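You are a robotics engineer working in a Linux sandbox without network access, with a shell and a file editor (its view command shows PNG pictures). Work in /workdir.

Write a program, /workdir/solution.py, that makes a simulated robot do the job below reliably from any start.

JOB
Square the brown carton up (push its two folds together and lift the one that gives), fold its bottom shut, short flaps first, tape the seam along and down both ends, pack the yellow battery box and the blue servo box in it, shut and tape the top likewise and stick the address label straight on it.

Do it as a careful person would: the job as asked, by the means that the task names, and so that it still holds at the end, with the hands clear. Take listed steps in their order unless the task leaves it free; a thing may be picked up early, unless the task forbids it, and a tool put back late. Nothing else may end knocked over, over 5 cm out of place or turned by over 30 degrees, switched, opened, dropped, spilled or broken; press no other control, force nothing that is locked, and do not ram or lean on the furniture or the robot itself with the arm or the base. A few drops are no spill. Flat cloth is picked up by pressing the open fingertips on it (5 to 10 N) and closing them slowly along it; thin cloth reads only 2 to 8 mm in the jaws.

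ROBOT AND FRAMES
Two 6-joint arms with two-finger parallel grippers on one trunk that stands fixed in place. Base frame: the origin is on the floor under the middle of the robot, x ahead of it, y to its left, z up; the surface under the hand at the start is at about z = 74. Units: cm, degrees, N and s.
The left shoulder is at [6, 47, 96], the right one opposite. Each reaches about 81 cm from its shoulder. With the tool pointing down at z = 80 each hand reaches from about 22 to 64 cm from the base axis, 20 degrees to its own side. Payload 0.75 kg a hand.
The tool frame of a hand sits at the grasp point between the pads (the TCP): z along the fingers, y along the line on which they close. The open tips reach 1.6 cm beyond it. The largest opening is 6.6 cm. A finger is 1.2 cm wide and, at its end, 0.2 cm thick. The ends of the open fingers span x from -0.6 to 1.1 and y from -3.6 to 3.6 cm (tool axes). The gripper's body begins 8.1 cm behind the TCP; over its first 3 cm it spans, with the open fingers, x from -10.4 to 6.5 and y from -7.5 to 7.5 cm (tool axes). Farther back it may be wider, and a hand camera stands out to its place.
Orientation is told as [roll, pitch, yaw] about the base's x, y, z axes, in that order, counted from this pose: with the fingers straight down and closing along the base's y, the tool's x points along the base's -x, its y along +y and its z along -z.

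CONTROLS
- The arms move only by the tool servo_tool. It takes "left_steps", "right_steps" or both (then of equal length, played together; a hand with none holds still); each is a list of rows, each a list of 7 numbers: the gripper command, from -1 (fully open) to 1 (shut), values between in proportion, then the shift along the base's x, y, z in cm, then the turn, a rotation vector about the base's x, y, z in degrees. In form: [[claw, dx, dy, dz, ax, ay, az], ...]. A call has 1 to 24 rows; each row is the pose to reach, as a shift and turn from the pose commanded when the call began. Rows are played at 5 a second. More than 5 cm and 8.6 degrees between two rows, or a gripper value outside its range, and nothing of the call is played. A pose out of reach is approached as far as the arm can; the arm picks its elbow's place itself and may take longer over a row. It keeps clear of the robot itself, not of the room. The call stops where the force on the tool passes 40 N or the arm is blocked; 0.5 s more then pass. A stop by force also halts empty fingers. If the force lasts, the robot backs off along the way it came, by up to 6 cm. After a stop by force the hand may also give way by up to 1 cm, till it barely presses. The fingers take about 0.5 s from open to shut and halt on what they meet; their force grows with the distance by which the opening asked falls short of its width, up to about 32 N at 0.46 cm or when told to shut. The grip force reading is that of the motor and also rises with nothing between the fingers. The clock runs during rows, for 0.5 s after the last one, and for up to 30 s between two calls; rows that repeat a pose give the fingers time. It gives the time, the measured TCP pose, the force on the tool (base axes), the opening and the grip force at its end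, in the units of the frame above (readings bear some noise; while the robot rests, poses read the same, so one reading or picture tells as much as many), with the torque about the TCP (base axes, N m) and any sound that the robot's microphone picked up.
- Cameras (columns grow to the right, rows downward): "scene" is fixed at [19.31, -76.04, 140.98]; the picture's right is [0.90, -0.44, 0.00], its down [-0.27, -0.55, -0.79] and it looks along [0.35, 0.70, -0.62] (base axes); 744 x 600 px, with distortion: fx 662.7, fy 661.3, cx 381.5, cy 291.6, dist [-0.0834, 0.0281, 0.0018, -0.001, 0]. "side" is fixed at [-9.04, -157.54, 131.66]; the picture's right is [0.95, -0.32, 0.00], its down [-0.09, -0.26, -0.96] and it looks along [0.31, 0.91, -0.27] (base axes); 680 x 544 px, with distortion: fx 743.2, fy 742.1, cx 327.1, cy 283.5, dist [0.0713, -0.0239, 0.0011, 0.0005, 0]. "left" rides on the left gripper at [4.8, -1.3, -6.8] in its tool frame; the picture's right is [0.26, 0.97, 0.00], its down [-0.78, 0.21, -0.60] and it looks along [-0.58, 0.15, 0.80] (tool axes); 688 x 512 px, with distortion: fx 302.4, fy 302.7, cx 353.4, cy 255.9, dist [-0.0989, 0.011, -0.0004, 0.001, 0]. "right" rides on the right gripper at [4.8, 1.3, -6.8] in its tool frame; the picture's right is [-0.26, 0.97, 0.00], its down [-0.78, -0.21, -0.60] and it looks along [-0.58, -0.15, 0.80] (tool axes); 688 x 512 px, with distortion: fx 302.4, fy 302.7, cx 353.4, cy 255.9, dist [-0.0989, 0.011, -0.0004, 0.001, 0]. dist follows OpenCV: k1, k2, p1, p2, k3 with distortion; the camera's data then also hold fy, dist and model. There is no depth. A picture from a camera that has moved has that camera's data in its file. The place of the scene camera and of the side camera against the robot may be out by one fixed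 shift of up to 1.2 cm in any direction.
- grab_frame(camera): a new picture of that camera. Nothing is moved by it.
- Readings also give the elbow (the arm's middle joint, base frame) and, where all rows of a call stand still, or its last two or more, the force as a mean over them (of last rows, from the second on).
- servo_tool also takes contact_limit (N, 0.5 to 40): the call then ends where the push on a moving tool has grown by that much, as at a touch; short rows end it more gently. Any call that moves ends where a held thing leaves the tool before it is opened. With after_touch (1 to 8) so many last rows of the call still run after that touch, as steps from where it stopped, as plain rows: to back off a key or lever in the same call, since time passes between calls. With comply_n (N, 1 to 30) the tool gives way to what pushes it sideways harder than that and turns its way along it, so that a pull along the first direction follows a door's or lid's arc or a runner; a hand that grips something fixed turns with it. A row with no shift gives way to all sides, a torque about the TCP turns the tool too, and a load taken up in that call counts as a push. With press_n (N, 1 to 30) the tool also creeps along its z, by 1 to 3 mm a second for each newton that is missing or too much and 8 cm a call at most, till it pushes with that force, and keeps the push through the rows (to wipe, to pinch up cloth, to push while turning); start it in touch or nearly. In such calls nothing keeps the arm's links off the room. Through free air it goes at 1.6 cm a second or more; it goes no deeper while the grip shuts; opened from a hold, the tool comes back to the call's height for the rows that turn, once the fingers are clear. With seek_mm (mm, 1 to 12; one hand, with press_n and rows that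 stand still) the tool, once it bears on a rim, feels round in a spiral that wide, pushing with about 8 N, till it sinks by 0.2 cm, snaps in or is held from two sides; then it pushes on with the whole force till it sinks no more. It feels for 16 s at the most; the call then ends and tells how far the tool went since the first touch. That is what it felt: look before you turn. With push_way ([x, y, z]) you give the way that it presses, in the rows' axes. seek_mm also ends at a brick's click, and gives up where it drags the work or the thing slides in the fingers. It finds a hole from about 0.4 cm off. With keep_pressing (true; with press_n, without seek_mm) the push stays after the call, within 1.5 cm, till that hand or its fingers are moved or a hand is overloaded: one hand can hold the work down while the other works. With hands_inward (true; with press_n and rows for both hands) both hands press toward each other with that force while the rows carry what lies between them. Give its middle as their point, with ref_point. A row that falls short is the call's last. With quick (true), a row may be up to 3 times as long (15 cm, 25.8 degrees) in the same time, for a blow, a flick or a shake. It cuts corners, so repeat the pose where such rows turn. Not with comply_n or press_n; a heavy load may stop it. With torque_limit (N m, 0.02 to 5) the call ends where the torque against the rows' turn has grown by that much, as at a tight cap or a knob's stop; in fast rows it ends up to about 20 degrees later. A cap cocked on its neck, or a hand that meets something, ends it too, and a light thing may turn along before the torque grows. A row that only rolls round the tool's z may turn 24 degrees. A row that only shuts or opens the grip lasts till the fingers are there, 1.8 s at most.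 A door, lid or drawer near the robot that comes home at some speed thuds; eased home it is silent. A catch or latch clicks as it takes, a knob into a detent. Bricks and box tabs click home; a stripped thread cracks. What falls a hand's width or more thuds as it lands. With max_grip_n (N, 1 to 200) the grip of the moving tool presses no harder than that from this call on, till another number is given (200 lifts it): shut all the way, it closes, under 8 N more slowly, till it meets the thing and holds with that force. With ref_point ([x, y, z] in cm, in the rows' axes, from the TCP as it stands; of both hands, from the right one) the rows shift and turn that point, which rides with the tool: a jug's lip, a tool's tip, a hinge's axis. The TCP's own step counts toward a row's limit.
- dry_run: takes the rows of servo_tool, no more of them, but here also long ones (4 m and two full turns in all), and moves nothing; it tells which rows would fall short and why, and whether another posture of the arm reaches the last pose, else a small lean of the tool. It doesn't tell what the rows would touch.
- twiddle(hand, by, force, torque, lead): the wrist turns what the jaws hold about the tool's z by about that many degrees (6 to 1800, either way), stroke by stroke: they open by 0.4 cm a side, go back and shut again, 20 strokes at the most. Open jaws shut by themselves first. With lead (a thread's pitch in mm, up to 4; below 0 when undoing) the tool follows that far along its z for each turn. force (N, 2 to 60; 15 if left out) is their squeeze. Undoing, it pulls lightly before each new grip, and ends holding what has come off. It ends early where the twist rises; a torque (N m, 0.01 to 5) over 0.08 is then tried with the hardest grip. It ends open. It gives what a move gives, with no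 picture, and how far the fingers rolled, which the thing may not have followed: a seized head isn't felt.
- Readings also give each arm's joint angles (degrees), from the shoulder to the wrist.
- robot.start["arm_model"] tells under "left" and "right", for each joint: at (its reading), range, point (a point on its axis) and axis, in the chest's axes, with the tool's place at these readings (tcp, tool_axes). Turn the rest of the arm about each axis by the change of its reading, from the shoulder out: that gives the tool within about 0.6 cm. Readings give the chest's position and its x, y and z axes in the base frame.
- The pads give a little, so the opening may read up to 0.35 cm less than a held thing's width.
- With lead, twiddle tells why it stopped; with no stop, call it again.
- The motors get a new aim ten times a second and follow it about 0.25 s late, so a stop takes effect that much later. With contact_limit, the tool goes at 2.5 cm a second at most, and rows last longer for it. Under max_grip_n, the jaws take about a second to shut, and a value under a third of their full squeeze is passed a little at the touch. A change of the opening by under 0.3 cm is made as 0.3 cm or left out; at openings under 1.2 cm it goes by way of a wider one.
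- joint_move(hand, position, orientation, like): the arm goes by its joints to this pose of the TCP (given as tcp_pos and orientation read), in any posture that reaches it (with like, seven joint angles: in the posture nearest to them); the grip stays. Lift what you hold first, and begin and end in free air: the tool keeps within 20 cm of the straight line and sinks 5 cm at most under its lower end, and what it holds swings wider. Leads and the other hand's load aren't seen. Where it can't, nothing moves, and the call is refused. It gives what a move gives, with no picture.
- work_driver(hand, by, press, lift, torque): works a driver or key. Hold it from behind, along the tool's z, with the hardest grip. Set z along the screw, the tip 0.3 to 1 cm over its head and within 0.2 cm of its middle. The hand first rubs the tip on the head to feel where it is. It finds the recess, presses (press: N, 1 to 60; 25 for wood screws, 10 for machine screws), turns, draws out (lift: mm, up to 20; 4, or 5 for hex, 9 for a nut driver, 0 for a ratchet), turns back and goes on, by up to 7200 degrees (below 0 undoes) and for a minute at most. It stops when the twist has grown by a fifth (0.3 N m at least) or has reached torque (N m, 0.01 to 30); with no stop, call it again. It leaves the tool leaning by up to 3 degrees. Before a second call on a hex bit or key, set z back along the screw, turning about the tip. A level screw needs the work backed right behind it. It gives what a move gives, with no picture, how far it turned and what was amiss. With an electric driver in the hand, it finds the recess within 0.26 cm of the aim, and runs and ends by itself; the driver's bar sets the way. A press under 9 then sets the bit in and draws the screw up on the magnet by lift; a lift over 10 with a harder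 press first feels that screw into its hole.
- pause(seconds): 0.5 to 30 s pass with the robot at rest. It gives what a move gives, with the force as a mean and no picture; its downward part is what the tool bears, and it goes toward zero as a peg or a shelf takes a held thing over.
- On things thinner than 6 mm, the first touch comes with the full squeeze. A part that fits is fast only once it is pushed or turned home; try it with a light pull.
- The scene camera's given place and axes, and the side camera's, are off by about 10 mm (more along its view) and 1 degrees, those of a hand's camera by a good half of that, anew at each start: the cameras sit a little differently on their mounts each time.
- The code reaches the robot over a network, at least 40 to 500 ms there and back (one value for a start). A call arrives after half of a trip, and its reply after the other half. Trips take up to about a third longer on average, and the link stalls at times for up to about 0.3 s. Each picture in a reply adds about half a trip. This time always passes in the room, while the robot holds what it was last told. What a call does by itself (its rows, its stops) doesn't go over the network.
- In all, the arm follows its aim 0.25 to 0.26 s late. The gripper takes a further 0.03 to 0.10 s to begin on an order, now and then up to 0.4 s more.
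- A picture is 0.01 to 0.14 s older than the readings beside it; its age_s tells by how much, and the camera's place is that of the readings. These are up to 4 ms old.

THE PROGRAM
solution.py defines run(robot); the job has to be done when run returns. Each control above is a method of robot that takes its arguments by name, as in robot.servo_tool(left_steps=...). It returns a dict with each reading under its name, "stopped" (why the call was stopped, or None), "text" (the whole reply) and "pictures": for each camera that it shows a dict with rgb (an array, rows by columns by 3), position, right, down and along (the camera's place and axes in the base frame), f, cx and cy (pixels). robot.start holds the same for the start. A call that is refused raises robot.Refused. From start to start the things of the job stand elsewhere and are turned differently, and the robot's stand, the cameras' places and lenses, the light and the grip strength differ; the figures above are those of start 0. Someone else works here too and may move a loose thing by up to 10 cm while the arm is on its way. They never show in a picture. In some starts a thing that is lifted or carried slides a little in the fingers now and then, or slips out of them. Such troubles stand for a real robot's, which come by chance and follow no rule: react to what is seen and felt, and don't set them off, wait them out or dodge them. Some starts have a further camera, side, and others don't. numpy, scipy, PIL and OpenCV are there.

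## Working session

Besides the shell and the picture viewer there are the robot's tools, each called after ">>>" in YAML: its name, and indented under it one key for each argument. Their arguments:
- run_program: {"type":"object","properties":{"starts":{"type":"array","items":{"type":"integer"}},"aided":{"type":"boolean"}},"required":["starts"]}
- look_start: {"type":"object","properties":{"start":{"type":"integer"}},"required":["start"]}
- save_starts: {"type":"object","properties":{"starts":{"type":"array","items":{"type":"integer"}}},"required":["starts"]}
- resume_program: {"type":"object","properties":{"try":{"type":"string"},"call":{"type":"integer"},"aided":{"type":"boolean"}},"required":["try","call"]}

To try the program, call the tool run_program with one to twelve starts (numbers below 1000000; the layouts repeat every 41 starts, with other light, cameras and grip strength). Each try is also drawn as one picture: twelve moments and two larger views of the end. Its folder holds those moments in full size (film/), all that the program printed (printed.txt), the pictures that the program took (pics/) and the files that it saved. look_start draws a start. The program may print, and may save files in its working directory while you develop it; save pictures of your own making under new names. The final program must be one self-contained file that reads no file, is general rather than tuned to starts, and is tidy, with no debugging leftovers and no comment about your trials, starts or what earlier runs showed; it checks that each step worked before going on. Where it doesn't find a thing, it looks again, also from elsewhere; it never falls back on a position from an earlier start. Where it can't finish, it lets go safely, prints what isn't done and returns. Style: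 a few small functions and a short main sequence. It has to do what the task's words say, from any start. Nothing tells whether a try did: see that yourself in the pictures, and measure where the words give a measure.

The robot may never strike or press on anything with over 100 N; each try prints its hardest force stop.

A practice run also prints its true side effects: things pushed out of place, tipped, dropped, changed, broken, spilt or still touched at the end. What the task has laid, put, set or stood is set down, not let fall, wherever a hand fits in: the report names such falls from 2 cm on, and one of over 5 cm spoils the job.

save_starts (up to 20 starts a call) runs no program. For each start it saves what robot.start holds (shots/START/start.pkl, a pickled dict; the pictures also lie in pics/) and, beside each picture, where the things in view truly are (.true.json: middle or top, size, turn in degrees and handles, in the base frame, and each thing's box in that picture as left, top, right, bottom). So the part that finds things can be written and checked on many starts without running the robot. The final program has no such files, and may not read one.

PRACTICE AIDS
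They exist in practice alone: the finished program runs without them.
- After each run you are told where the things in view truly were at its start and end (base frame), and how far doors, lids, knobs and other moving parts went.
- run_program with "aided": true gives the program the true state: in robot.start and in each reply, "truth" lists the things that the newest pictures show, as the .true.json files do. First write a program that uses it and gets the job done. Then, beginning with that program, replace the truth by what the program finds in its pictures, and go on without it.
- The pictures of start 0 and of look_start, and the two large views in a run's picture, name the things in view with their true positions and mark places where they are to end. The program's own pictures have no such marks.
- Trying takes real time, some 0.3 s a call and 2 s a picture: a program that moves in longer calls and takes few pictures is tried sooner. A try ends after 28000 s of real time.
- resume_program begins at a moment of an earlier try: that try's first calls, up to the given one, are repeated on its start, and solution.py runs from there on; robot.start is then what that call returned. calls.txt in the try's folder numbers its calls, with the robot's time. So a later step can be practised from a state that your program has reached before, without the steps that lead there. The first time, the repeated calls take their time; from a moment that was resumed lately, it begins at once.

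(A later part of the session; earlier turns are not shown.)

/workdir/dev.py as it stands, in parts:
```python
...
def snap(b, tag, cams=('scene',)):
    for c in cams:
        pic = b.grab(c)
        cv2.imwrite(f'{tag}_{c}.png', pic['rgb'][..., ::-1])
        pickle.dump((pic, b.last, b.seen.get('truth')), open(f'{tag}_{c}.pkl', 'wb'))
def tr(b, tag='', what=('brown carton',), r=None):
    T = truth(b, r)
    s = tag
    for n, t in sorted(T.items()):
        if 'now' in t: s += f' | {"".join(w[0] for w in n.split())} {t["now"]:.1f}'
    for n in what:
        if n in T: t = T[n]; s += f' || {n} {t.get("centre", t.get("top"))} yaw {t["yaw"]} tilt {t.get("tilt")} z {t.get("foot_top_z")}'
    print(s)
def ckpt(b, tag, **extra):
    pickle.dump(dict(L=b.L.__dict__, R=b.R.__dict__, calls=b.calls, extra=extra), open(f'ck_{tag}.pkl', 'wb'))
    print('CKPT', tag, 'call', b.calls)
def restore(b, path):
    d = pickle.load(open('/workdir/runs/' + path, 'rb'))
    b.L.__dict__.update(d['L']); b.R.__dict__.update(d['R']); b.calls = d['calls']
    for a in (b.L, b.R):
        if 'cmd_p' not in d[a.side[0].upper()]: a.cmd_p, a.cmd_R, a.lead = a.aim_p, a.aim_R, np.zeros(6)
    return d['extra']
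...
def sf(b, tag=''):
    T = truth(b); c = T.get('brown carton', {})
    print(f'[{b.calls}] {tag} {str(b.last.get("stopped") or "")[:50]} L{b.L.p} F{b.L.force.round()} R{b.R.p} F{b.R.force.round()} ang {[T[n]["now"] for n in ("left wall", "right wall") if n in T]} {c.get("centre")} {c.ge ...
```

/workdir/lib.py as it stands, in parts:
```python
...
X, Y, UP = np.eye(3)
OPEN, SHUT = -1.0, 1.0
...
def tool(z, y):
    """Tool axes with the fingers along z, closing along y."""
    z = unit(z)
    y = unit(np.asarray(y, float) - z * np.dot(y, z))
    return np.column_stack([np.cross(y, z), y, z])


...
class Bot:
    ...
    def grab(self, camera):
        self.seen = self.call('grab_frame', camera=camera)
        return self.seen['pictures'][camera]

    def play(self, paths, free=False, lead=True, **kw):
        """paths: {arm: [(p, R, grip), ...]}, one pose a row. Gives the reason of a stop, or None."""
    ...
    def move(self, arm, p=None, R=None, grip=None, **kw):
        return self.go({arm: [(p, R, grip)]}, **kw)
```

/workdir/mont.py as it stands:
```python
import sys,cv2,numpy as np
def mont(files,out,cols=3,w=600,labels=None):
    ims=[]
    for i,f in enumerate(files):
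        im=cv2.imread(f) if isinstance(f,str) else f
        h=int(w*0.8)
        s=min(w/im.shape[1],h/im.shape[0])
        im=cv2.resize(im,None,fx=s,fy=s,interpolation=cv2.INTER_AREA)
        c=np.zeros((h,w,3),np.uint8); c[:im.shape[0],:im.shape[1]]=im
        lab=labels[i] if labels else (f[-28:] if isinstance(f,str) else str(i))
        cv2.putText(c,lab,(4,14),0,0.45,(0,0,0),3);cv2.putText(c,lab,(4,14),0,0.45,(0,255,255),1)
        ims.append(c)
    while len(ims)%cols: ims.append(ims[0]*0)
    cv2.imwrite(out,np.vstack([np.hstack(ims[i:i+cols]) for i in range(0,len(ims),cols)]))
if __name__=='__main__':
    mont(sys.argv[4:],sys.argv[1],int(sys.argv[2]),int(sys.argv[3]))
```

```bash
cd /workdir; ls; ls runs | tail -5; cat lib.py
```

```text
b.sh
cam.py
dev.py
e.py
fit.py
kin.py
l.sh
lay.py
lib.py
mont.py
off.py
pics
runs
shots
solution.py
start0
summ.py
v
021_start13
022_start13
023_start13
024_start13
025_start13
import numpy as np
import cv2
from scipy.spatial.transform import Rotation

DOWN = np.diag([-1.0, 1.0, -1.0])      # tool axes with the fingers straight down
X, Y, UP = np.eye(3)
OPEN, SHUT = -1.0, 1.0
FRICTION = np.array([0.25, 1.0, 0.6, 0, 0.3, 0])   # degrees by which each joint trails its command
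JOINT_MIN = np.array([-175, -104, 16, -175, -105, -175])
JOINT_MAX = np.array([175, 70, 178, 175, 126, 175])


def unit(v):
    v = np.asarray(v, float)
    return v / np.linalg.norm(v)


def turn(axis, deg):
    return Rotation.from_rotvec(unit(axis) * np.radians(deg)).as_matrix()


def rotvec(R):
    return np.degrees(Rotation.from_matrix(R).as_rotvec())


def tool(z, y):
    """Tool axes with the fingers along z, closing along y."""
    z = unit(z)
    y = unit(np.asarray(y, float) - z * np.dot(y, z))
    return np.column_stack([np.cross(y, z), y, z])


def joints(side, p, R, near=None):
    """Joint angles (waist, shoulder, elbow, roll, pitch, roll) for a pose, or None."""
    s = 1 if side == 'right' else -1
    w = np.asarray(p) - 20 * R[:, 2] - [6, -47 * s, 96]
    a1 = np.arctan2(w[1], w[0])
    r, upper = np.hypot(w[0], w[1]), np.hypot(5.95, 30)
    d = np.hypot(r, w[2])
    c = (d * d - upper ** 2 - 900) / (60 * upper)
    if abs(c) > 1:
        return None
    bend, off = np.arccos(c), np.arctan2(5.95, 30)
    a2 = np.arctan2(r, w[2]) - np.arctan2(30 * np.sin(bend), upper + 30 * np.cos(bend)) - off
    a3 = bend + off
    M = (turn(UP, np.degrees(a1)) @ turn([0, 1, 0], np.degrees(a2 + a3))).T @ R
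    a5 = np.arccos(np.clip(M[2, 2], -1, 1))
    a4, a6 = np.arctan2(M[1, 2], M[0, 2]), np.arctan2(M[2, 1], -M[2, 0])
    both = [np.degrees([a1, a2, a3, a4, a5, a6]), np.degrees([a1, a2, a3, a4 + np.pi, -a5, a6 + np.pi])]
    both = [((q + 180) % 360 - 180) * [s, 1, 1, s, 1, s] for q in both]
    return both[0] if near is None else min(both, key=lambda q: np.abs(q - near).sum())


def forward(side, q):
    """The tool's pose at these joint angles."""
    s = 1 if side == 'right' else -1
    a1, a2, a3, a4, a5, a6 = q * np.array([s, 1, 1, s, 1, s])
    upper = turn(UP, a1) @ turn(Y, a2)
    fore = upper @ turn(Y, a3)
    R = fore @ turn(UP, a4) @ turn(Y, a5) @ turn(UP, a6)
    return np.array([6, -47 * s, 96]) + upper @ [5.95, 0, 30] + 30 * fore[:, 2] + 20 * R[:, 2], R


def slack(side, p, R):
    """How many degrees the nearest joint is from its end at this pose (below 0: out of reach)."""
    q = joints(side, p, R)
    return -99.0 if q is None else min(np.min(q - JOINT_MIN), np.min(JOINT_MAX - q))


class Arm:
    def __init__(self, side):
        self.side = side
        self.grip = OPEN
        self.aim_p = self.aim_R = None

    def read(self, r):
        s = self.side
        self.p = np.array(r[s + '_tcp_pos'], float)
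        self.R = Rotation.from_euler('xyz', r[s + '_orientation'], degrees=True).as_matrix() @ DOWN
        self.force = np.array(r.get(s + '_mean force', r[s + '_force']), float)
        self.torque = np.array(r[s + '_ft_torque'], float)
        self.width = r[s + '_width']
        self.q = np.delete(np.array(r[s + '_joint angles'], float), 2)
        if self.aim_p is None:
            self.rest()

    def rest(self):
        """Aim and command are where the tool is."""
        self.aim_p = self.cmd_p = self.p
        self.aim_R = self.cmd_R = self.R
        self.lead = np.zeros(6)

    def sync(self):
        """In free air, what the tool misses its aim by is an error in the command: the next move makes up for it."""
        self.cmd_p = self.cmd_p + self.p - self.aim_p
        self.cmd_R = self.R @ self.aim_R.T @ self.cmd_R

    def rows(self, path, lead):
        """Rows for servo_tool; with lead, each joint is sent ahead by what its friction holds it back."""
        rows, p0, R0 = [], self.cmd_p, self.cmd_R
        q0 = joints(self.side, self.aim_p, self.aim_R, self.q)
        for p, R, grip in path:
            self.aim_p, self.aim_R, self.grip = p, R, grip
            q = joints(self.side, p, R, q0)
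            if q is not None:
                if lead and q0 is not None:
                    self.lead = np.clip(self.lead + 8 * FRICTION * (q - q0), -FRICTION, FRICTION)
                p, R = forward(self.side, q + self.lead)
            self.cmd_p, self.cmd_R, q0 = p, R, q
            rows.append([float(grip), *map(float, p - p0), *map(float, rotvec(R @ R0.T))])
        return rows


class Bot:
    def __init__(self, robot):
        self.robot = robot
        self.L, self.R = Arm('left'), Arm('right')
        self.calls = 0
        self.last = robot.start
        if 'left_tcp_pos' in robot.start:
            self.note(robot.start)

    def note(self, r):
        self.last = r
        self.L.read(r)
        self.R.read(r)
        return r

    def call(self, name, **kw):
        self.calls += 1
        return getattr(self.robot, name)(**kw)

    def pause(self, s=0.5):
        return self.note(self.call('pause', seconds=s))

    def grab(self, camera):
        self.seen = self.call('grab_frame', camera=camera)
        return self.seen['pictures'][camera]

    def play(self, paths, free=False, lead=True, **kw):
        """paths: {arm: [(p, R, grip), ...]}, one pose a row. Gives the reason of a stop, or None."""
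        n = max(len(v) for v in paths.values())
        paths = {a: list(v) + [v[-1]] * (n - len(v)) for a, v in paths.items()}
        for a, v in paths.items():
            for k, (p, R, g) in enumerate(v):
                if slack(a.side, p, R) < 0:
                    print('REACH', a.side, k, len(v), p, R[:, 2], joints(a.side, p, R))
                    break
        feels = 'press_n' in kw or 'comply_n' in kw
        for i in range(0, n, 24):
            rows = {a.side + '_steps': a.rows(v[i:i + 24], lead and not feels) for a, v in paths.items()}
            r = self.note(self.call('servo_tool', **rows, **kw))
            why = r['stopped'] or ('out of reach' if 'out of reach' in r['text'] else None)
            if why or feels:
                for a in paths:
                    a.rest()
            if why:
                return why
        if free:
            for a in paths:
                a.sync()
        return None

    def go(self, goals, step=2.5, ang=5.5, **kw):
        """goals: {arm: [(p, R, grip), ...]}: way points that the arms pass together (None keeps a value)."""
        now = {a: (a.aim_p, a.aim_R, a.grip) for a in goals}
        paths = {a: [] for a in goals}
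        for k in range(max(len(v) for v in goals.values())):
            to = {}
            for a, v in goals.items():
                g = tuple(v[min(k, len(v) - 1)]) + (None,) * 3
                to[a] = [now[a][i] if g[i] is None else np.asarray(g[i], float) for i in range(3)]
            n = max(max(np.linalg.norm(to[a][0] - now[a][0]) / step,
                        np.linalg.norm(rotvec(to[a][1] @ now[a][1].T)) / ang) for a in goals)
            n = max(1, int(np.ceil(n - 1e-6)))
            for a in goals:
                (p0, R0, _), (p1, R1, g) = now[a], to[a]
                w = np.radians(rotvec(R1 @ R0.T))
                paths[a] += [(p0 + (p1 - p0) * t, Rotation.from_rotvec(w * t).as_matrix() @ R0, float(g))
                             for t in np.arange(1, n + 1) / n]
            now = to
        return self.play(paths, **kw)

    def move(self, arm, p=None, R=None, grip=None, **kw):
        return self.go({arm: [(p, R, grip)]}, **kw)
```

```bash
cd /workdir; cat dev.py cam.py b.sh l.sh; cat e.py
```

```text
# ---------------------------------------------------------------- development helpers
import pickle, os
np.set_printoptions(precision=2, suppress=True, linewidth=160)
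CAMT = {'left': (np.array([4.8, -1.3, -6.8]), np.array([[0.26, 0.97, 0], [-0.78, 0.21, -0.6], [-0.58, 0.15, 0.8]]).T),
        'right': (np.array([4.8, 1.3, -6.8]), np.array([[-0.26, 0.97, 0], [-0.78, -0.21, -0.6], [-0.58, -0.15, 0.8]]).T)}
def truth(b, r=None):
    r = r or b.last
    return {t['name'].replace('brown carton ', ''): t for t in r.get('truth', [])}
def st(b, tag='', arms='LR'):
    s = f'[{b.calls}] {tag} {str(b.last.get("stopped") or "")[:70]}'
    for n in arms:
        a = getattr(b, n)
        s += f'\n    {n} p={a.p} aim-p={a.aim_p - a.p} dR={rotvec(a.aim_R @ a.R.T).round(1)} F={a.force.round(1)} T={a.torque} w={a.width} q={a.q.round().astype(int)}'
    snd = [l for l in b.last['text'].split('\n') if not l.startswith(('left_', 'right_', 'chest', 'time_s', 'right joints', 'left joints', 'stopped in'))]
    print(s, snd or '')
def snap(b, tag, cams=('scene',)):
    for c in cams:
        pic = b.grab(c)
        cv2.imwrite(f'{tag}_{c}.png', pic['rgb'][..., ::-1])
        pickle.dump((pic, b.last, b.seen.get('truth')), open(f'{tag}_{c}.pkl', 'wb'))
def tr(b, tag='', what=('brown carton',), r=None):
    T = truth(b, r)
    s = tag
    for n, t in sorted(T.items()):
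        if 'now' in t: s += f' | {"".join(w[0] for w in n.split())} {t["now"]:.1f}'
    for n in what:
        if n in T: t = T[n]; s += f' || {n} {t.get("centre", t.get("top"))} yaw {t["yaw"]} tilt {t.get("tilt")} z {t.get("foot_top_z")}'
    print(s)
def ckpt(b, tag, **extra):
    pickle.dump(dict(L=b.L.__dict__, R=b.R.__dict__, calls=b.calls, extra=extra), open(f'ck_{tag}.pkl', 'wb'))
    print('CKPT', tag, 'call', b.calls)
def restore(b, path):
    d = pickle.load(open('/workdir/runs/' + path, 'rb'))
    b.L.__dict__.update(d['L']); b.R.__dict__.update(d['R']); b.calls = d['calls']
    for a in (b.L, b.R):
        if 'cmd_p' not in d[a.side[0].upper()]: a.cmd_p, a.cmd_R, a.lead = a.aim_p, a.aim_R, np.zeros(6)
    return d['extra']
def look_pose(side, at, frm, yhint):
    """tool pose that puts the hand camera at frm, looking to at"""
    c, C = CAMT[side]
    u, _, vt = np.linalg.svd(C); C = u @ vt
    W = tool(np.array(at, float) - frm, yhint); W = np.column_stack([W[:, 1], -W[:, 0], W[:, 2]])
    R = W @ C.T
    return np.array(frm) - R @ c, R
import builtins
def print(*a, **k):
    with open('log.txt', 'a') as f: builtins.print(*a, file=f, **k)

def sf(b, tag=''):
    T = truth(b); c = T.get('brown carton', {})
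    print(f'[{b.calls}] {tag} {str(b.last.get("stopped") or "")[:50]} L{b.L.p} F{b.L.force.round()} R{b.R.p} F{b.R.force.round()} ang {[T[n]["now"] for n in ("left wall", "right wall") if n in T]} {c.get("centre")} {c.get("yaw")} tilt {c.get("tilt")}')


class View:
    """A picture with its camera: projects points and casts rays, in the base frame."""

    def __init__(self, pic):
        self.rgb = np.asarray(pic['rgb'])
        self.p = np.array(pic['position'], float)
        u, _, vt = np.linalg.svd(np.column_stack([pic['right'], pic['down'], pic['along']]))
        self.R = u @ vt
        self.K = np.array([[pic['f'], 0, pic['cx']], [0, pic.get('fy', pic['f']), pic['cy']], [0, 0, 1.0]])
        self.dist = np.array(pic.get('dist', np.zeros(5)), float)

    def project(self, P):
        c = (np.asarray(P, float) - self.p) @ self.R
        z = np.maximum(c[..., 2], 1e-3)
        x, y = c[..., 0] / z, c[..., 1] / z
        k1, k2, p1, p2, k3 = self.dist
        r2 = np.minimum(x * x + y * y, 3.0)
        k = 1 + r2 * (k1 + r2 * (k2 + r2 * k3))
        xd = x * k + 2 * p1 * x * y + p2 * (r2 + 2 * x * x)
        yd = y * k + p1 * (r2 + 2 * y * y) + 2 * p2 * x * y
        return np.stack([self.K[0, 0] * xd + self.K[0, 2], self.K[1, 1] * yd + self.K[1, 2]], -1)

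    def rays(self, uv):
        uv = np.asarray(uv, float)
        stop = (cv2.TERM_CRITERIA_COUNT, 25, 0)
        n = cv2.undistortPointsIter(uv.reshape(-1, 1, 2), self.K, self.dist, None, None, stop).reshape(uv.shape)
        return np.concatenate([n, np.ones(uv.shape[:-1] + (1,))], -1) @ self.R.T

    def on_plane(self, uv, point, normal=UP):
        d = self.rays(uv)
        return self.p + d * (np.dot(np.asarray(point, float) - self.p, normal) / (d @ normal))[..., None]

    def at_height(self, uv, z):
        return self.on_plane(uv, [0, 0, z])

    def sample(self, P, image=None):
        uv = self.project(P).astype(np.float32)
        return cv2.remap(self.rgb if image is None else image, uv[..., 0], uv[..., 1], cv2.INTER_LINEAR)
#!/bin/bash
cd /workdir; cat lib.py cam.py dev.py "$@" > solution.py; python3 -c "import solution"
#!/bin/bash
# l.sh [cols w glob...] : print the last run's log, make a montage
cd /workdir; d=$(ls -d runs/* | sort -V | tail -1); echo $d; cat $d/log.txt | cut -c1-${CUT:-200}
if [ -n "$1" ]; then c=$1; w=$2; shift 2; cd $d; python3 /workdir/mont.py /workdir/v/a.png $c $w $(eval ls -tr $@); fi
def run(robot):
    b = Bot(robot); L, R = b.L, b.R
    x = restore(b, '016_start13/ck_a.pkl'); c, u = x['c'], x['u']; h = np.cross(UP, u)
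    b.go({L: [(L.p + 6 * UP, None)], R: [(R.p + 1 * u + 5 * UP, None)]})
    def P(a, d, z): return c + a * u + d * h + z * UP
    def pose(tip, Rm): return tip - 1.6 * Rm[:, 2], Rm
    RL = tool(-UP + 0.4 * u, -u); RR = tool(-UP - 0.55 * u, h)
    b.go({L: [(*pose(P(7.5, -13, 8), RL), SHUT), pose(P(7.5, -13, 2), RL)], R: [(*pose(P(14, 0, 8), RR), OPEN), pose(P(14, 0, 3), RR)]}, free=True)
    for a in (L, R):
        b.move(a, a.aim_p - 4.5 * UP, step=0.4, contact_limit=4, lead=False)
    st(b, 'touch'); zt = L.p[2]
    b.play({R: [(R.aim_p, RR, OPEN)] * 10}, press_n=14, push_way=[0, 0, -1], keep_pressing=True); sf(b, 'hold')
    ckpt(b, 'a', c=c, u=u, zt=zt)
    p0 = pose(P(7.5, -13, 0), RL)[0]; p0[2] = zt + 0.2
    b.move(L, p0, RL); sf(b)
    b.move(L, p0 + 0.6 * h, step=0.3); sf(b)
    b.grab('left')
    p1 = p0 + 1.3 * h
    for al in (0, 5, 10, 20, 30, 45, 60, 75):
        t = np.radians(al)
        b.move(L, p1 + 7 * (1 - np.cos(t)) * h + 7 * np.sin(t) * UP, step=0.5); sf(b); tr(b, what=())
    snap(b, 'a', ['left', 'side'])
    ckpt(b, 'b', c=c, u=u, zt=zt)
    b.move(L, L.aim_p - 5 * h); tr(b, 'free', what=()); b.pause(3); tr(b, 'free', what=())
```

```bash
cd /workdir; cat > e.py <<'EOF'
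def run(robot):
    b = Bot(robot); L, R = b.L, b.R
    x = restore(b, '025_start13/ck_a.pkl'); c, u, zt = x['c'], x['u'], x['zt']; h = np.cross(UP, u)
    def P(a, d, z): return c + a * u + d * h + z * UP
    def pose(tip, Rm): return tip - 1.6 * Rm[:, 2], Rm
    RL = tool(-UP + 0.4 * u, -u)
    p0 = pose(P(7.5, -13, 0), RL)[0]; p0[2] = zt + 0.3
    b.move(L, p0 + UP, RL); b.move(L, p0); sf(b)
    b.grab('left')
    b.play({L: [(L.aim_p, RL, SHUT)] * 10}, press_n=5, push_way=list(h), keep_pressing=True); sf(b, 'press'); tr(b, what=())
    for k in range(3):
        p = L.aim_p
        b.play({L: [(p + 0.15 * i * UP, RL, SHUT) for i in range(1, 7)]}, press_n=5, push_way=list(h), keep_pressing=True); sf(b, 'up'); tr(b, what=())
    snap(b, 'a', ['left', 'side'])
    ckpt(b, 'b', c=c, u=u, zt=zt)
EOF
./b.sh e.py
```

```text
(no output)
```

>>> resume_program:
  try: "025_start13"
  call: 20
  aided: true

```text
start 13: the program ran to its end; ended at 54 s after 9 calls; force stops 0; side effects: parcel back is still touched; parcel back bottom is still touched; picture: runs/026_start13/film.png
truly, at the start (base frame, cm): brown carton middle [37.1, 2.3, 74.2], turned -90.0 degrees; yellow battery box middle [39.3, 23.6, 75.7], turned -106.0 degrees; brown carton inside top [33.2, 2.3, 81.3], turned -90.0 degrees; blue servo box middle [30.3, 22.1, 75.4], turned 24.0 degrees; address label middle [51.9, 19.0, 81.5], turned -102.0 degrees; brown carton back bottom flap middle [29.0, -11.7, 75.1], turned to 0.0 degrees (shut 90.0, open 0.0); brown carton back wall middle [37.1, -11.7, 75.1], turned to 178.0 degrees (shut 90.0, open 0.0); brown carton right bottom flap middle [29.4, -14.7, 74.4], turned to -0.0 degrees (shut 90.0, open 0.0); brown carton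 front bottom flap middle [29.0, 2.3, 74.2], turned to 0.0 degrees (shut 90.0, open 0.0); brown carton left bottom flap middle [29.4, 5.3, 74.8], turned to 0.0 degrees (shut 90.0, open 0.0); brown carton right wall middle [37.2, -14.8, 74.4], turned to 2.0 degrees (shut 90.0, open 0.0); brown carton left wall middle [37.1, 5.3, 74.8], turned to 2.0 degrees (shut 90.0, open 0.0); brown carton back top flap middle [45.3, -11.7, 75.1], turned to 0.0 degrees (shut 90.0, open 0.0); brown carton right top flap middle [44.9, -14.7, 74.4], turned to -0.0 degrees (shut 90.0, open 0.0); brown carton front top flap middle [45.3, 2.3, 74.2], turned to 0.0 degrees (shut 90.0, open 0.0); brown carton left top flap middle [44.9, 5.3, 74.8], turned to 0.0 degrees (shut 90.0, open 0.0)
truly, at the end (base frame, cm): brown carton middle [39.1, 2.8, 74.5], turned -92.0 degrees; yellow battery box middle [39.3, 23.6, 75.7], turned -106.0 degrees; brown carton inside top [35.2, 2.7, 81.7], turned -92.0 degrees; blue servo box middle [30.3, 22.1, 75.4], turned 24.0 degrees; address label middle [51.9, 19.0, 81.5], turned -102.0 degrees; brown carton back wall middle [38.6, -11.2, 74.9], turned to 178.0 degrees (shut 90.0, open 0.0); brown carton right wall middle [38.5, -14.2, 74.2], turned to 2.0 degrees (shut 90.0, open 0.0); brown carton back bottom flap middle [30.5, -10.9, 75.1], turned to -2.6 degrees (shut 90.0, open 0.0); brown carton right bottom flap middle [30.7, -13.9, 74.2], turned to 0.0 degrees (shut 90.0, open 0.0); brown carton back top flap middle [46.7, -11.6, 74.9], turned to 0.0 degrees (shut 90.0, open 0.0); brown carton front bottom flap middle [31.0, 3.1, 74.5], turned to -0.0 degrees (shut 90.0, open 0.0); brown carton right top flap middle [46.2, -14.5, 74.2], turned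 to 0.0 degrees (shut 90.0, open 0.0); brown carton left bottom flap middle [31.5, 6.1, 75.2], turned to 0.4 degrees (shut 90.0, open 0.0); brown carton left wall middle [39.3, 5.8, 75.3], turned to 2.0 degrees (shut 90.0, open 0.0); brown carton front top flap middle [47.3, 2.5, 74.5], turned to 0.0 degrees (shut 90.0, open 0.0); brown carton left top flap middle [47.0, 5.5, 75.3], turned to 0.0 degrees (shut 90.0, open 0.0)
truly, parts that move: brown carton back bottom flap turns from 90 (shut) to 0 (open) degrees: 0 at the start, -2.6 to 0.4 on the way, -2.6 at the end; brown carton back wall turns from 90 (shut) to 0 (open) degrees: 178 at the start, 178 to 178 on the way, 178 at the end; brown carton right bottom flap turns from 90 (shut) to 0 (open) degrees: -0 at the start, -0 to -0 on the way, 0 at the end; brown carton front bottom flap turns from 90 (shut) to 0 (open) degrees: 0 at the start, 0 to 0 on the way, -0 at the end; brown carton left bottom flap turns from 90 (shut) to 0 (open) degrees: 0 at the start, 0 to 0.4 on the way, 0.4 at the end; brown carton right wall turns from 90 (shut) to 0 (open) degrees: 2 at the start, 2 to 2 on the way, 2 at the end; brown carton left wall turns from 90 (shut) to 0 (open) degrees: 2 at the start, 2 to 2 on the way, 2 at the end; brown carton back top flap turns from 90 (shut) to 0 (open) degrees: 0 at the start, 0 to 0 on the way, 0 at the end
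```

```bash
cd /workdir; ./l.sh 2 700 'a_*.png'
```

```text
runs/026_start13
[22]   L[24.07 -4.91 76.88] F[-1.  4.  2.] R[ 37.33 -12.07  76.75] F[-7. -7. 16.] ang [2.0, 2.0] [37.4, 2.7, 74.5] -89.0 tilt 2
[24] press  L[25.75 -4.97 76.55] F[-6.  8.  3.] R[ 37.45 -12.01  76.77] F[-6. -5. 16.] ang [2.0, 2.0] [37.6, 2.8, 74.5] -89.0 tilt 2
 | bbf 0.4 | btf 0.0 | bw 178.0 | fbf -0.0 | ftf 0.0 | lbf 0.4 | ltf 0.0 | lw 2.0 | rbf -0.0 | rtf 0.0 | rw 2.0
[25] up  L[26.04 -4.81 76.73] F[-7.  8.  0.] R[ 37.61 -11.97  76.76] F[-5. -5. 16.] ang [2.0, 2.0] [38.0, 2.9, 74.5] -90.0 tilt 2
 | bbf -0.6 | btf 0.0 | bw 178.0 | fbf -0.0 | ftf 0.0 | lbf 0.4 | ltf 0.0 | lw 2.0 | rbf -0.0 | rtf 0.0 | rw 2.0
[26] up  L[26.45 -4.63 76.81] F[-10.   8.  -2.] R[ 37.87 -12.02  76.77] F[-2. -3. 14.] ang [2.0, 2.0] [38.5, 2.8, 74.5] -91.0 tilt 2
 | bbf -1.3 | btf 0.0 | bw 178.0 | fbf -0.0 | ftf 0.0 | lbf 0.4 | ltf 0.0 | lw 2.0 | rbf 0.0 | rtf 0.0 | rw 2.0
[27] up  L[26.9  -4.55 76.95] F[-10.   4.  -3.] R[ 38.17 -12.08  76.74] F[ 1. -5. 15.] ang [2.0, 2.0] [39.0, 2.8, 74.5] -92.0 tilt 2
 | bbf -2.1 | btf 0.0 | bw 178.0 | fbf -0.0 | ftf 0.0 | lbf 0.4 | ltf 0.0 | lw 2.0 | rbf 0.0 | rtf 0.0 | rw 2.0
CKPT b call 29
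```

```bash
cd /workdir; cat > e.py <<'EOF'
def run(robot):
    b = Bot(robot); L, R = b.L, b.R
    x = restore(b, '025_start13/ck_a.pkl'); c, u, zt = x['c'], x['u'], x['zt']; h = np.cross(UP, u)
    def P(a, d, z): return c + a * u + d * h + z * UP
    def pose(tip, Rm): return tip - 1.6 * Rm[:, 2], Rm
    RL = tool(-UP + 0.4 * u, -u)
    p0 = pose(P(7.5, -13, 0), RL)[0]; p0[2] = zt + 0.3
    b.move(L, p0 + UP, RL); b.move(L, p0); sf(b)
    b.grab('left')
    b.play({L: [(L.aim_p, RL, SHUT)] * 10}, press_n=4, push_way=list(h), keep_pressing=True); sf(b, 'press'); tr(b, what=())
    p = L.aim_p
    b.play({L: [(p + 0.4 * i * UP, RL, SHUT) for i in range(1, 9)]}, press_n=4, push_way=list(h), keep_pressing=True); sf(b, 'up'); tr(b, what=())
    snap(b, 'a', ['left', 'side'])
    ckpt(b, 'b', c=c, u=u, zt=zt)
    p = L.aim_p
    b.play({L: [(p + 0.4 * i * UP, RL, SHUT) for i in range(1, 9)]}, press_n=3, push_way=list(h), keep_pressing=True); sf(b, 'up'); tr(b, what=())
    snap(b, 'b', ['left', 'side'])
    ckpt(b, 'c', c=c, u=u, zt=zt)
EOF
./b.sh e.py
```

```text
(no output)
```

>>> resume_program:
  try: "025_start13"
  call: 20
  aided: true

```text
start 13: the program ran to its end; ended at 54 s after 10 calls; force stops 0; side effects: parcel back is still touched; picture: runs/027_start13/film.png
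truly, at the start (base frame, cm): brown carton middle [37.1, 2.3, 74.2], turned -90.0 degrees; yellow battery box middle [39.3, 23.6, 75.7], turned -106.0 degrees; brown carton inside top [33.2, 2.3, 81.3], turned -90.0 degrees; blue servo box middle [30.3, 22.1, 75.4], turned 24.0 degrees; address label middle [51.9, 19.0, 81.5], turned -102.0 degrees; brown carton back bottom flap middle [29.0, -11.7, 75.1], turned to 0.0 degrees (shut 90.0, open 0.0); brown carton back wall middle [37.1, -11.7, 75.1], turned to 178.0 degrees (shut 90.0, open 0.0); brown carton right bottom flap middle [29.4, -14.7, 74.4], turned to -0.0 degrees (shut 90.0, open 0.0); brown carton front bottom flap middle [29.0, 2.3, 74.2], turned to 0.0 degrees (shut 90.0, open 0.0); brown carton left bottom flap middle [29.4, 5.3, 74.8], turned to 0.0 degrees (shut 90.0, open 0.0); brown carton right wall middle [37.2, -14.8, 74.4], turned to 2.0 degrees (shut 90.0, open 0.0); brown carton left wall middle [37.1, 5.3, 74.8], turned to 2.0 degrees (shut 90.0, open 0.0); brown carton back top flap middle [45.3, -11.7, 75.1], turned to 0.0 degrees (shut 90.0, open 0.0); brown carton right top flap middle [44.9, -14.7, 74.4], turned to -0.0 degrees (shut 90.0, open 0.0); brown carton front top flap middle [45.3, 2.3, 74.2], turned to 0.0 degrees (shut 90.0, open 0.0); brown carton left top flap middle [44.9, 5.3, 74.8], turned to 0.0 degrees (shut 90.0, open 0.0)
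truly, at the end (base frame, cm): brown carton middle [38.7, 2.8, 74.5], turned -91.0 degrees; yellow battery box middle [39.3, 23.6, 75.7], turned -106.0 degrees; brown carton inside top [34.7, 2.6, 81.7], turned -91.0 degrees; blue servo box middle [30.3, 22.1, 75.4], turned 24.0 degrees; address label middle [51.9, 19.0, 81.5], turned -102.0 degrees; brown carton back wall middle [38.3, -11.2, 74.9], turned to 178.0 degrees (shut 90.0, open 0.0); brown carton right wall middle [38.2, -14.2, 74.2], turned to 2.0 degrees (shut 90.0, open 0.0); brown carton back bottom flap middle [30.2, -11.0, 75.0], turned to -1.0 degrees (shut 90.0, open 0.0); brown carton right bottom flap middle [30.5, -14.0, 74.2], turned to 0.0 degrees (shut 90.0, open 0.0); brown carton back top flap middle [46.4, -11.4, 74.9], turned to 0.0 degrees (shut 90.0, open 0.0); brown carton right top flap middle [46.0, -14.4, 74.2], turned to 0.0 degrees (shut 90.0, open 0.0); brown carton front bottom flap middle [30.5, 3.0, 74.5], turned to -0.0 degrees (shut 90.0, open 0.0); brown carton left bottom flap middle [31.0, 6.0, 75.2], turned to 0.4 degrees (shut 90.0, open 0.0); brown carton left wall middle [38.7, 5.8, 75.3], turned to 2.0 degrees (shut 90.0, open 0.0); brown carton front top flap middle [46.8, 2.6, 74.5], turned to 0.0 degrees (shut 90.0, open 0.0); brown carton left top flap middle [46.5, 5.6, 75.3], turned to 0.0 degrees (shut 90.0, open 0.0)
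truly, parts that move: brown carton back bottom flap turns from 90 (shut) to 0 (open) degrees: 0 at the start, -3.7 to 0 on the way, -1 at the end; brown carton back wall turns from 90 (shut) to 0 (open) degrees: 178 at the start, 178 to 178 on the way, 178 at the end; brown carton right bottom flap turns from 90 (shut) to 0 (open) degrees: -0 at the start, -0 to -0 on the way, 0 at the end; brown carton front bottom flap turns from 90 (shut) to 0 (open) degrees: 0 at the start, 0 to 0 on the way, -0 at the end; brown carton left bottom flap turns from 90 (shut) to 0 (open) degrees: 0 at the start, 0 to 0.4 on the way, 0.4 at the end; brown carton right wall turns from 90 (shut) to 0 (open) degrees: 2 at the start, 2 to 2 on the way, 2 at the end; brown carton left wall turns from 90 (shut) to 0 (open) degrees: 2 at the start, 2 to 2 on the way, 2 at the end; brown carton back top flap turns from 90 (shut) to 0 (open) degrees: 0 at the start, 0 to 0 on the way, 0 at the end
```

```bash
cd /workdir; ./l.sh 2 700 '[ab]_*.png'
```

```text
runs/027_start13
[22]   L[24.03 -4.92 76.89] F[-1.  4.  2.] R[ 37.34 -12.07  76.75] F[-7. -7. 16.] ang [2.0, 2.0] [37.4, 2.7, 74.5] -89.0 tilt 2
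[24] press  L[25.73 -4.96 76.61] F[-5.  8.  3.] R[ 37.43 -12.01  76.77] F[-6. -6. 16.] ang [2.0, 2.0] [37.5, 2.8, 74.5] -89.0 tilt 2
 | bbf 0.0 | btf 0.0 | bw 178.0 | fbf -0.0 | ftf 0.0 | lbf 0.4 | ltf 0.0 | lw 2.0 | rbf 0.0 | rtf 0.0 | rw 2.0
[25] up  L[26.23 -4.25 77.01] F[-8.  4. -5.] R[ 37.71 -11.98  76.74] F[-2. -4. 15.] ang [2.0, 2.0] [38.3, 2.9, 74.5] -91.0 tilt 2
 | bbf -2.6 | btf 0.0 | bw 178.0 | fbf -0.0 | ftf 0.0 | lbf 0.4 | ltf 0.0 | lw 2.0 | rbf 0.0 | rtf 0.0 | rw 2.0
CKPT b call 27
[28] up  L[29.35 -4.34 80.5 ] F[-2.  1. -5.] R[ 37.97 -12.06  76.74] F[-3. -6. 17.] ang [2.0, 2.0] [38.7, 2.8, 74.5] -91.0 tilt 2
 | bbf -1.0 | btf 0.0 | bw 178.0 | fbf -0.0 | ftf 0.0 | lbf 0.4 | ltf 0.0 | lw 2.0 | rbf 0.0 | rtf 0.0 | rw 2.0
CKPT c call 30
```

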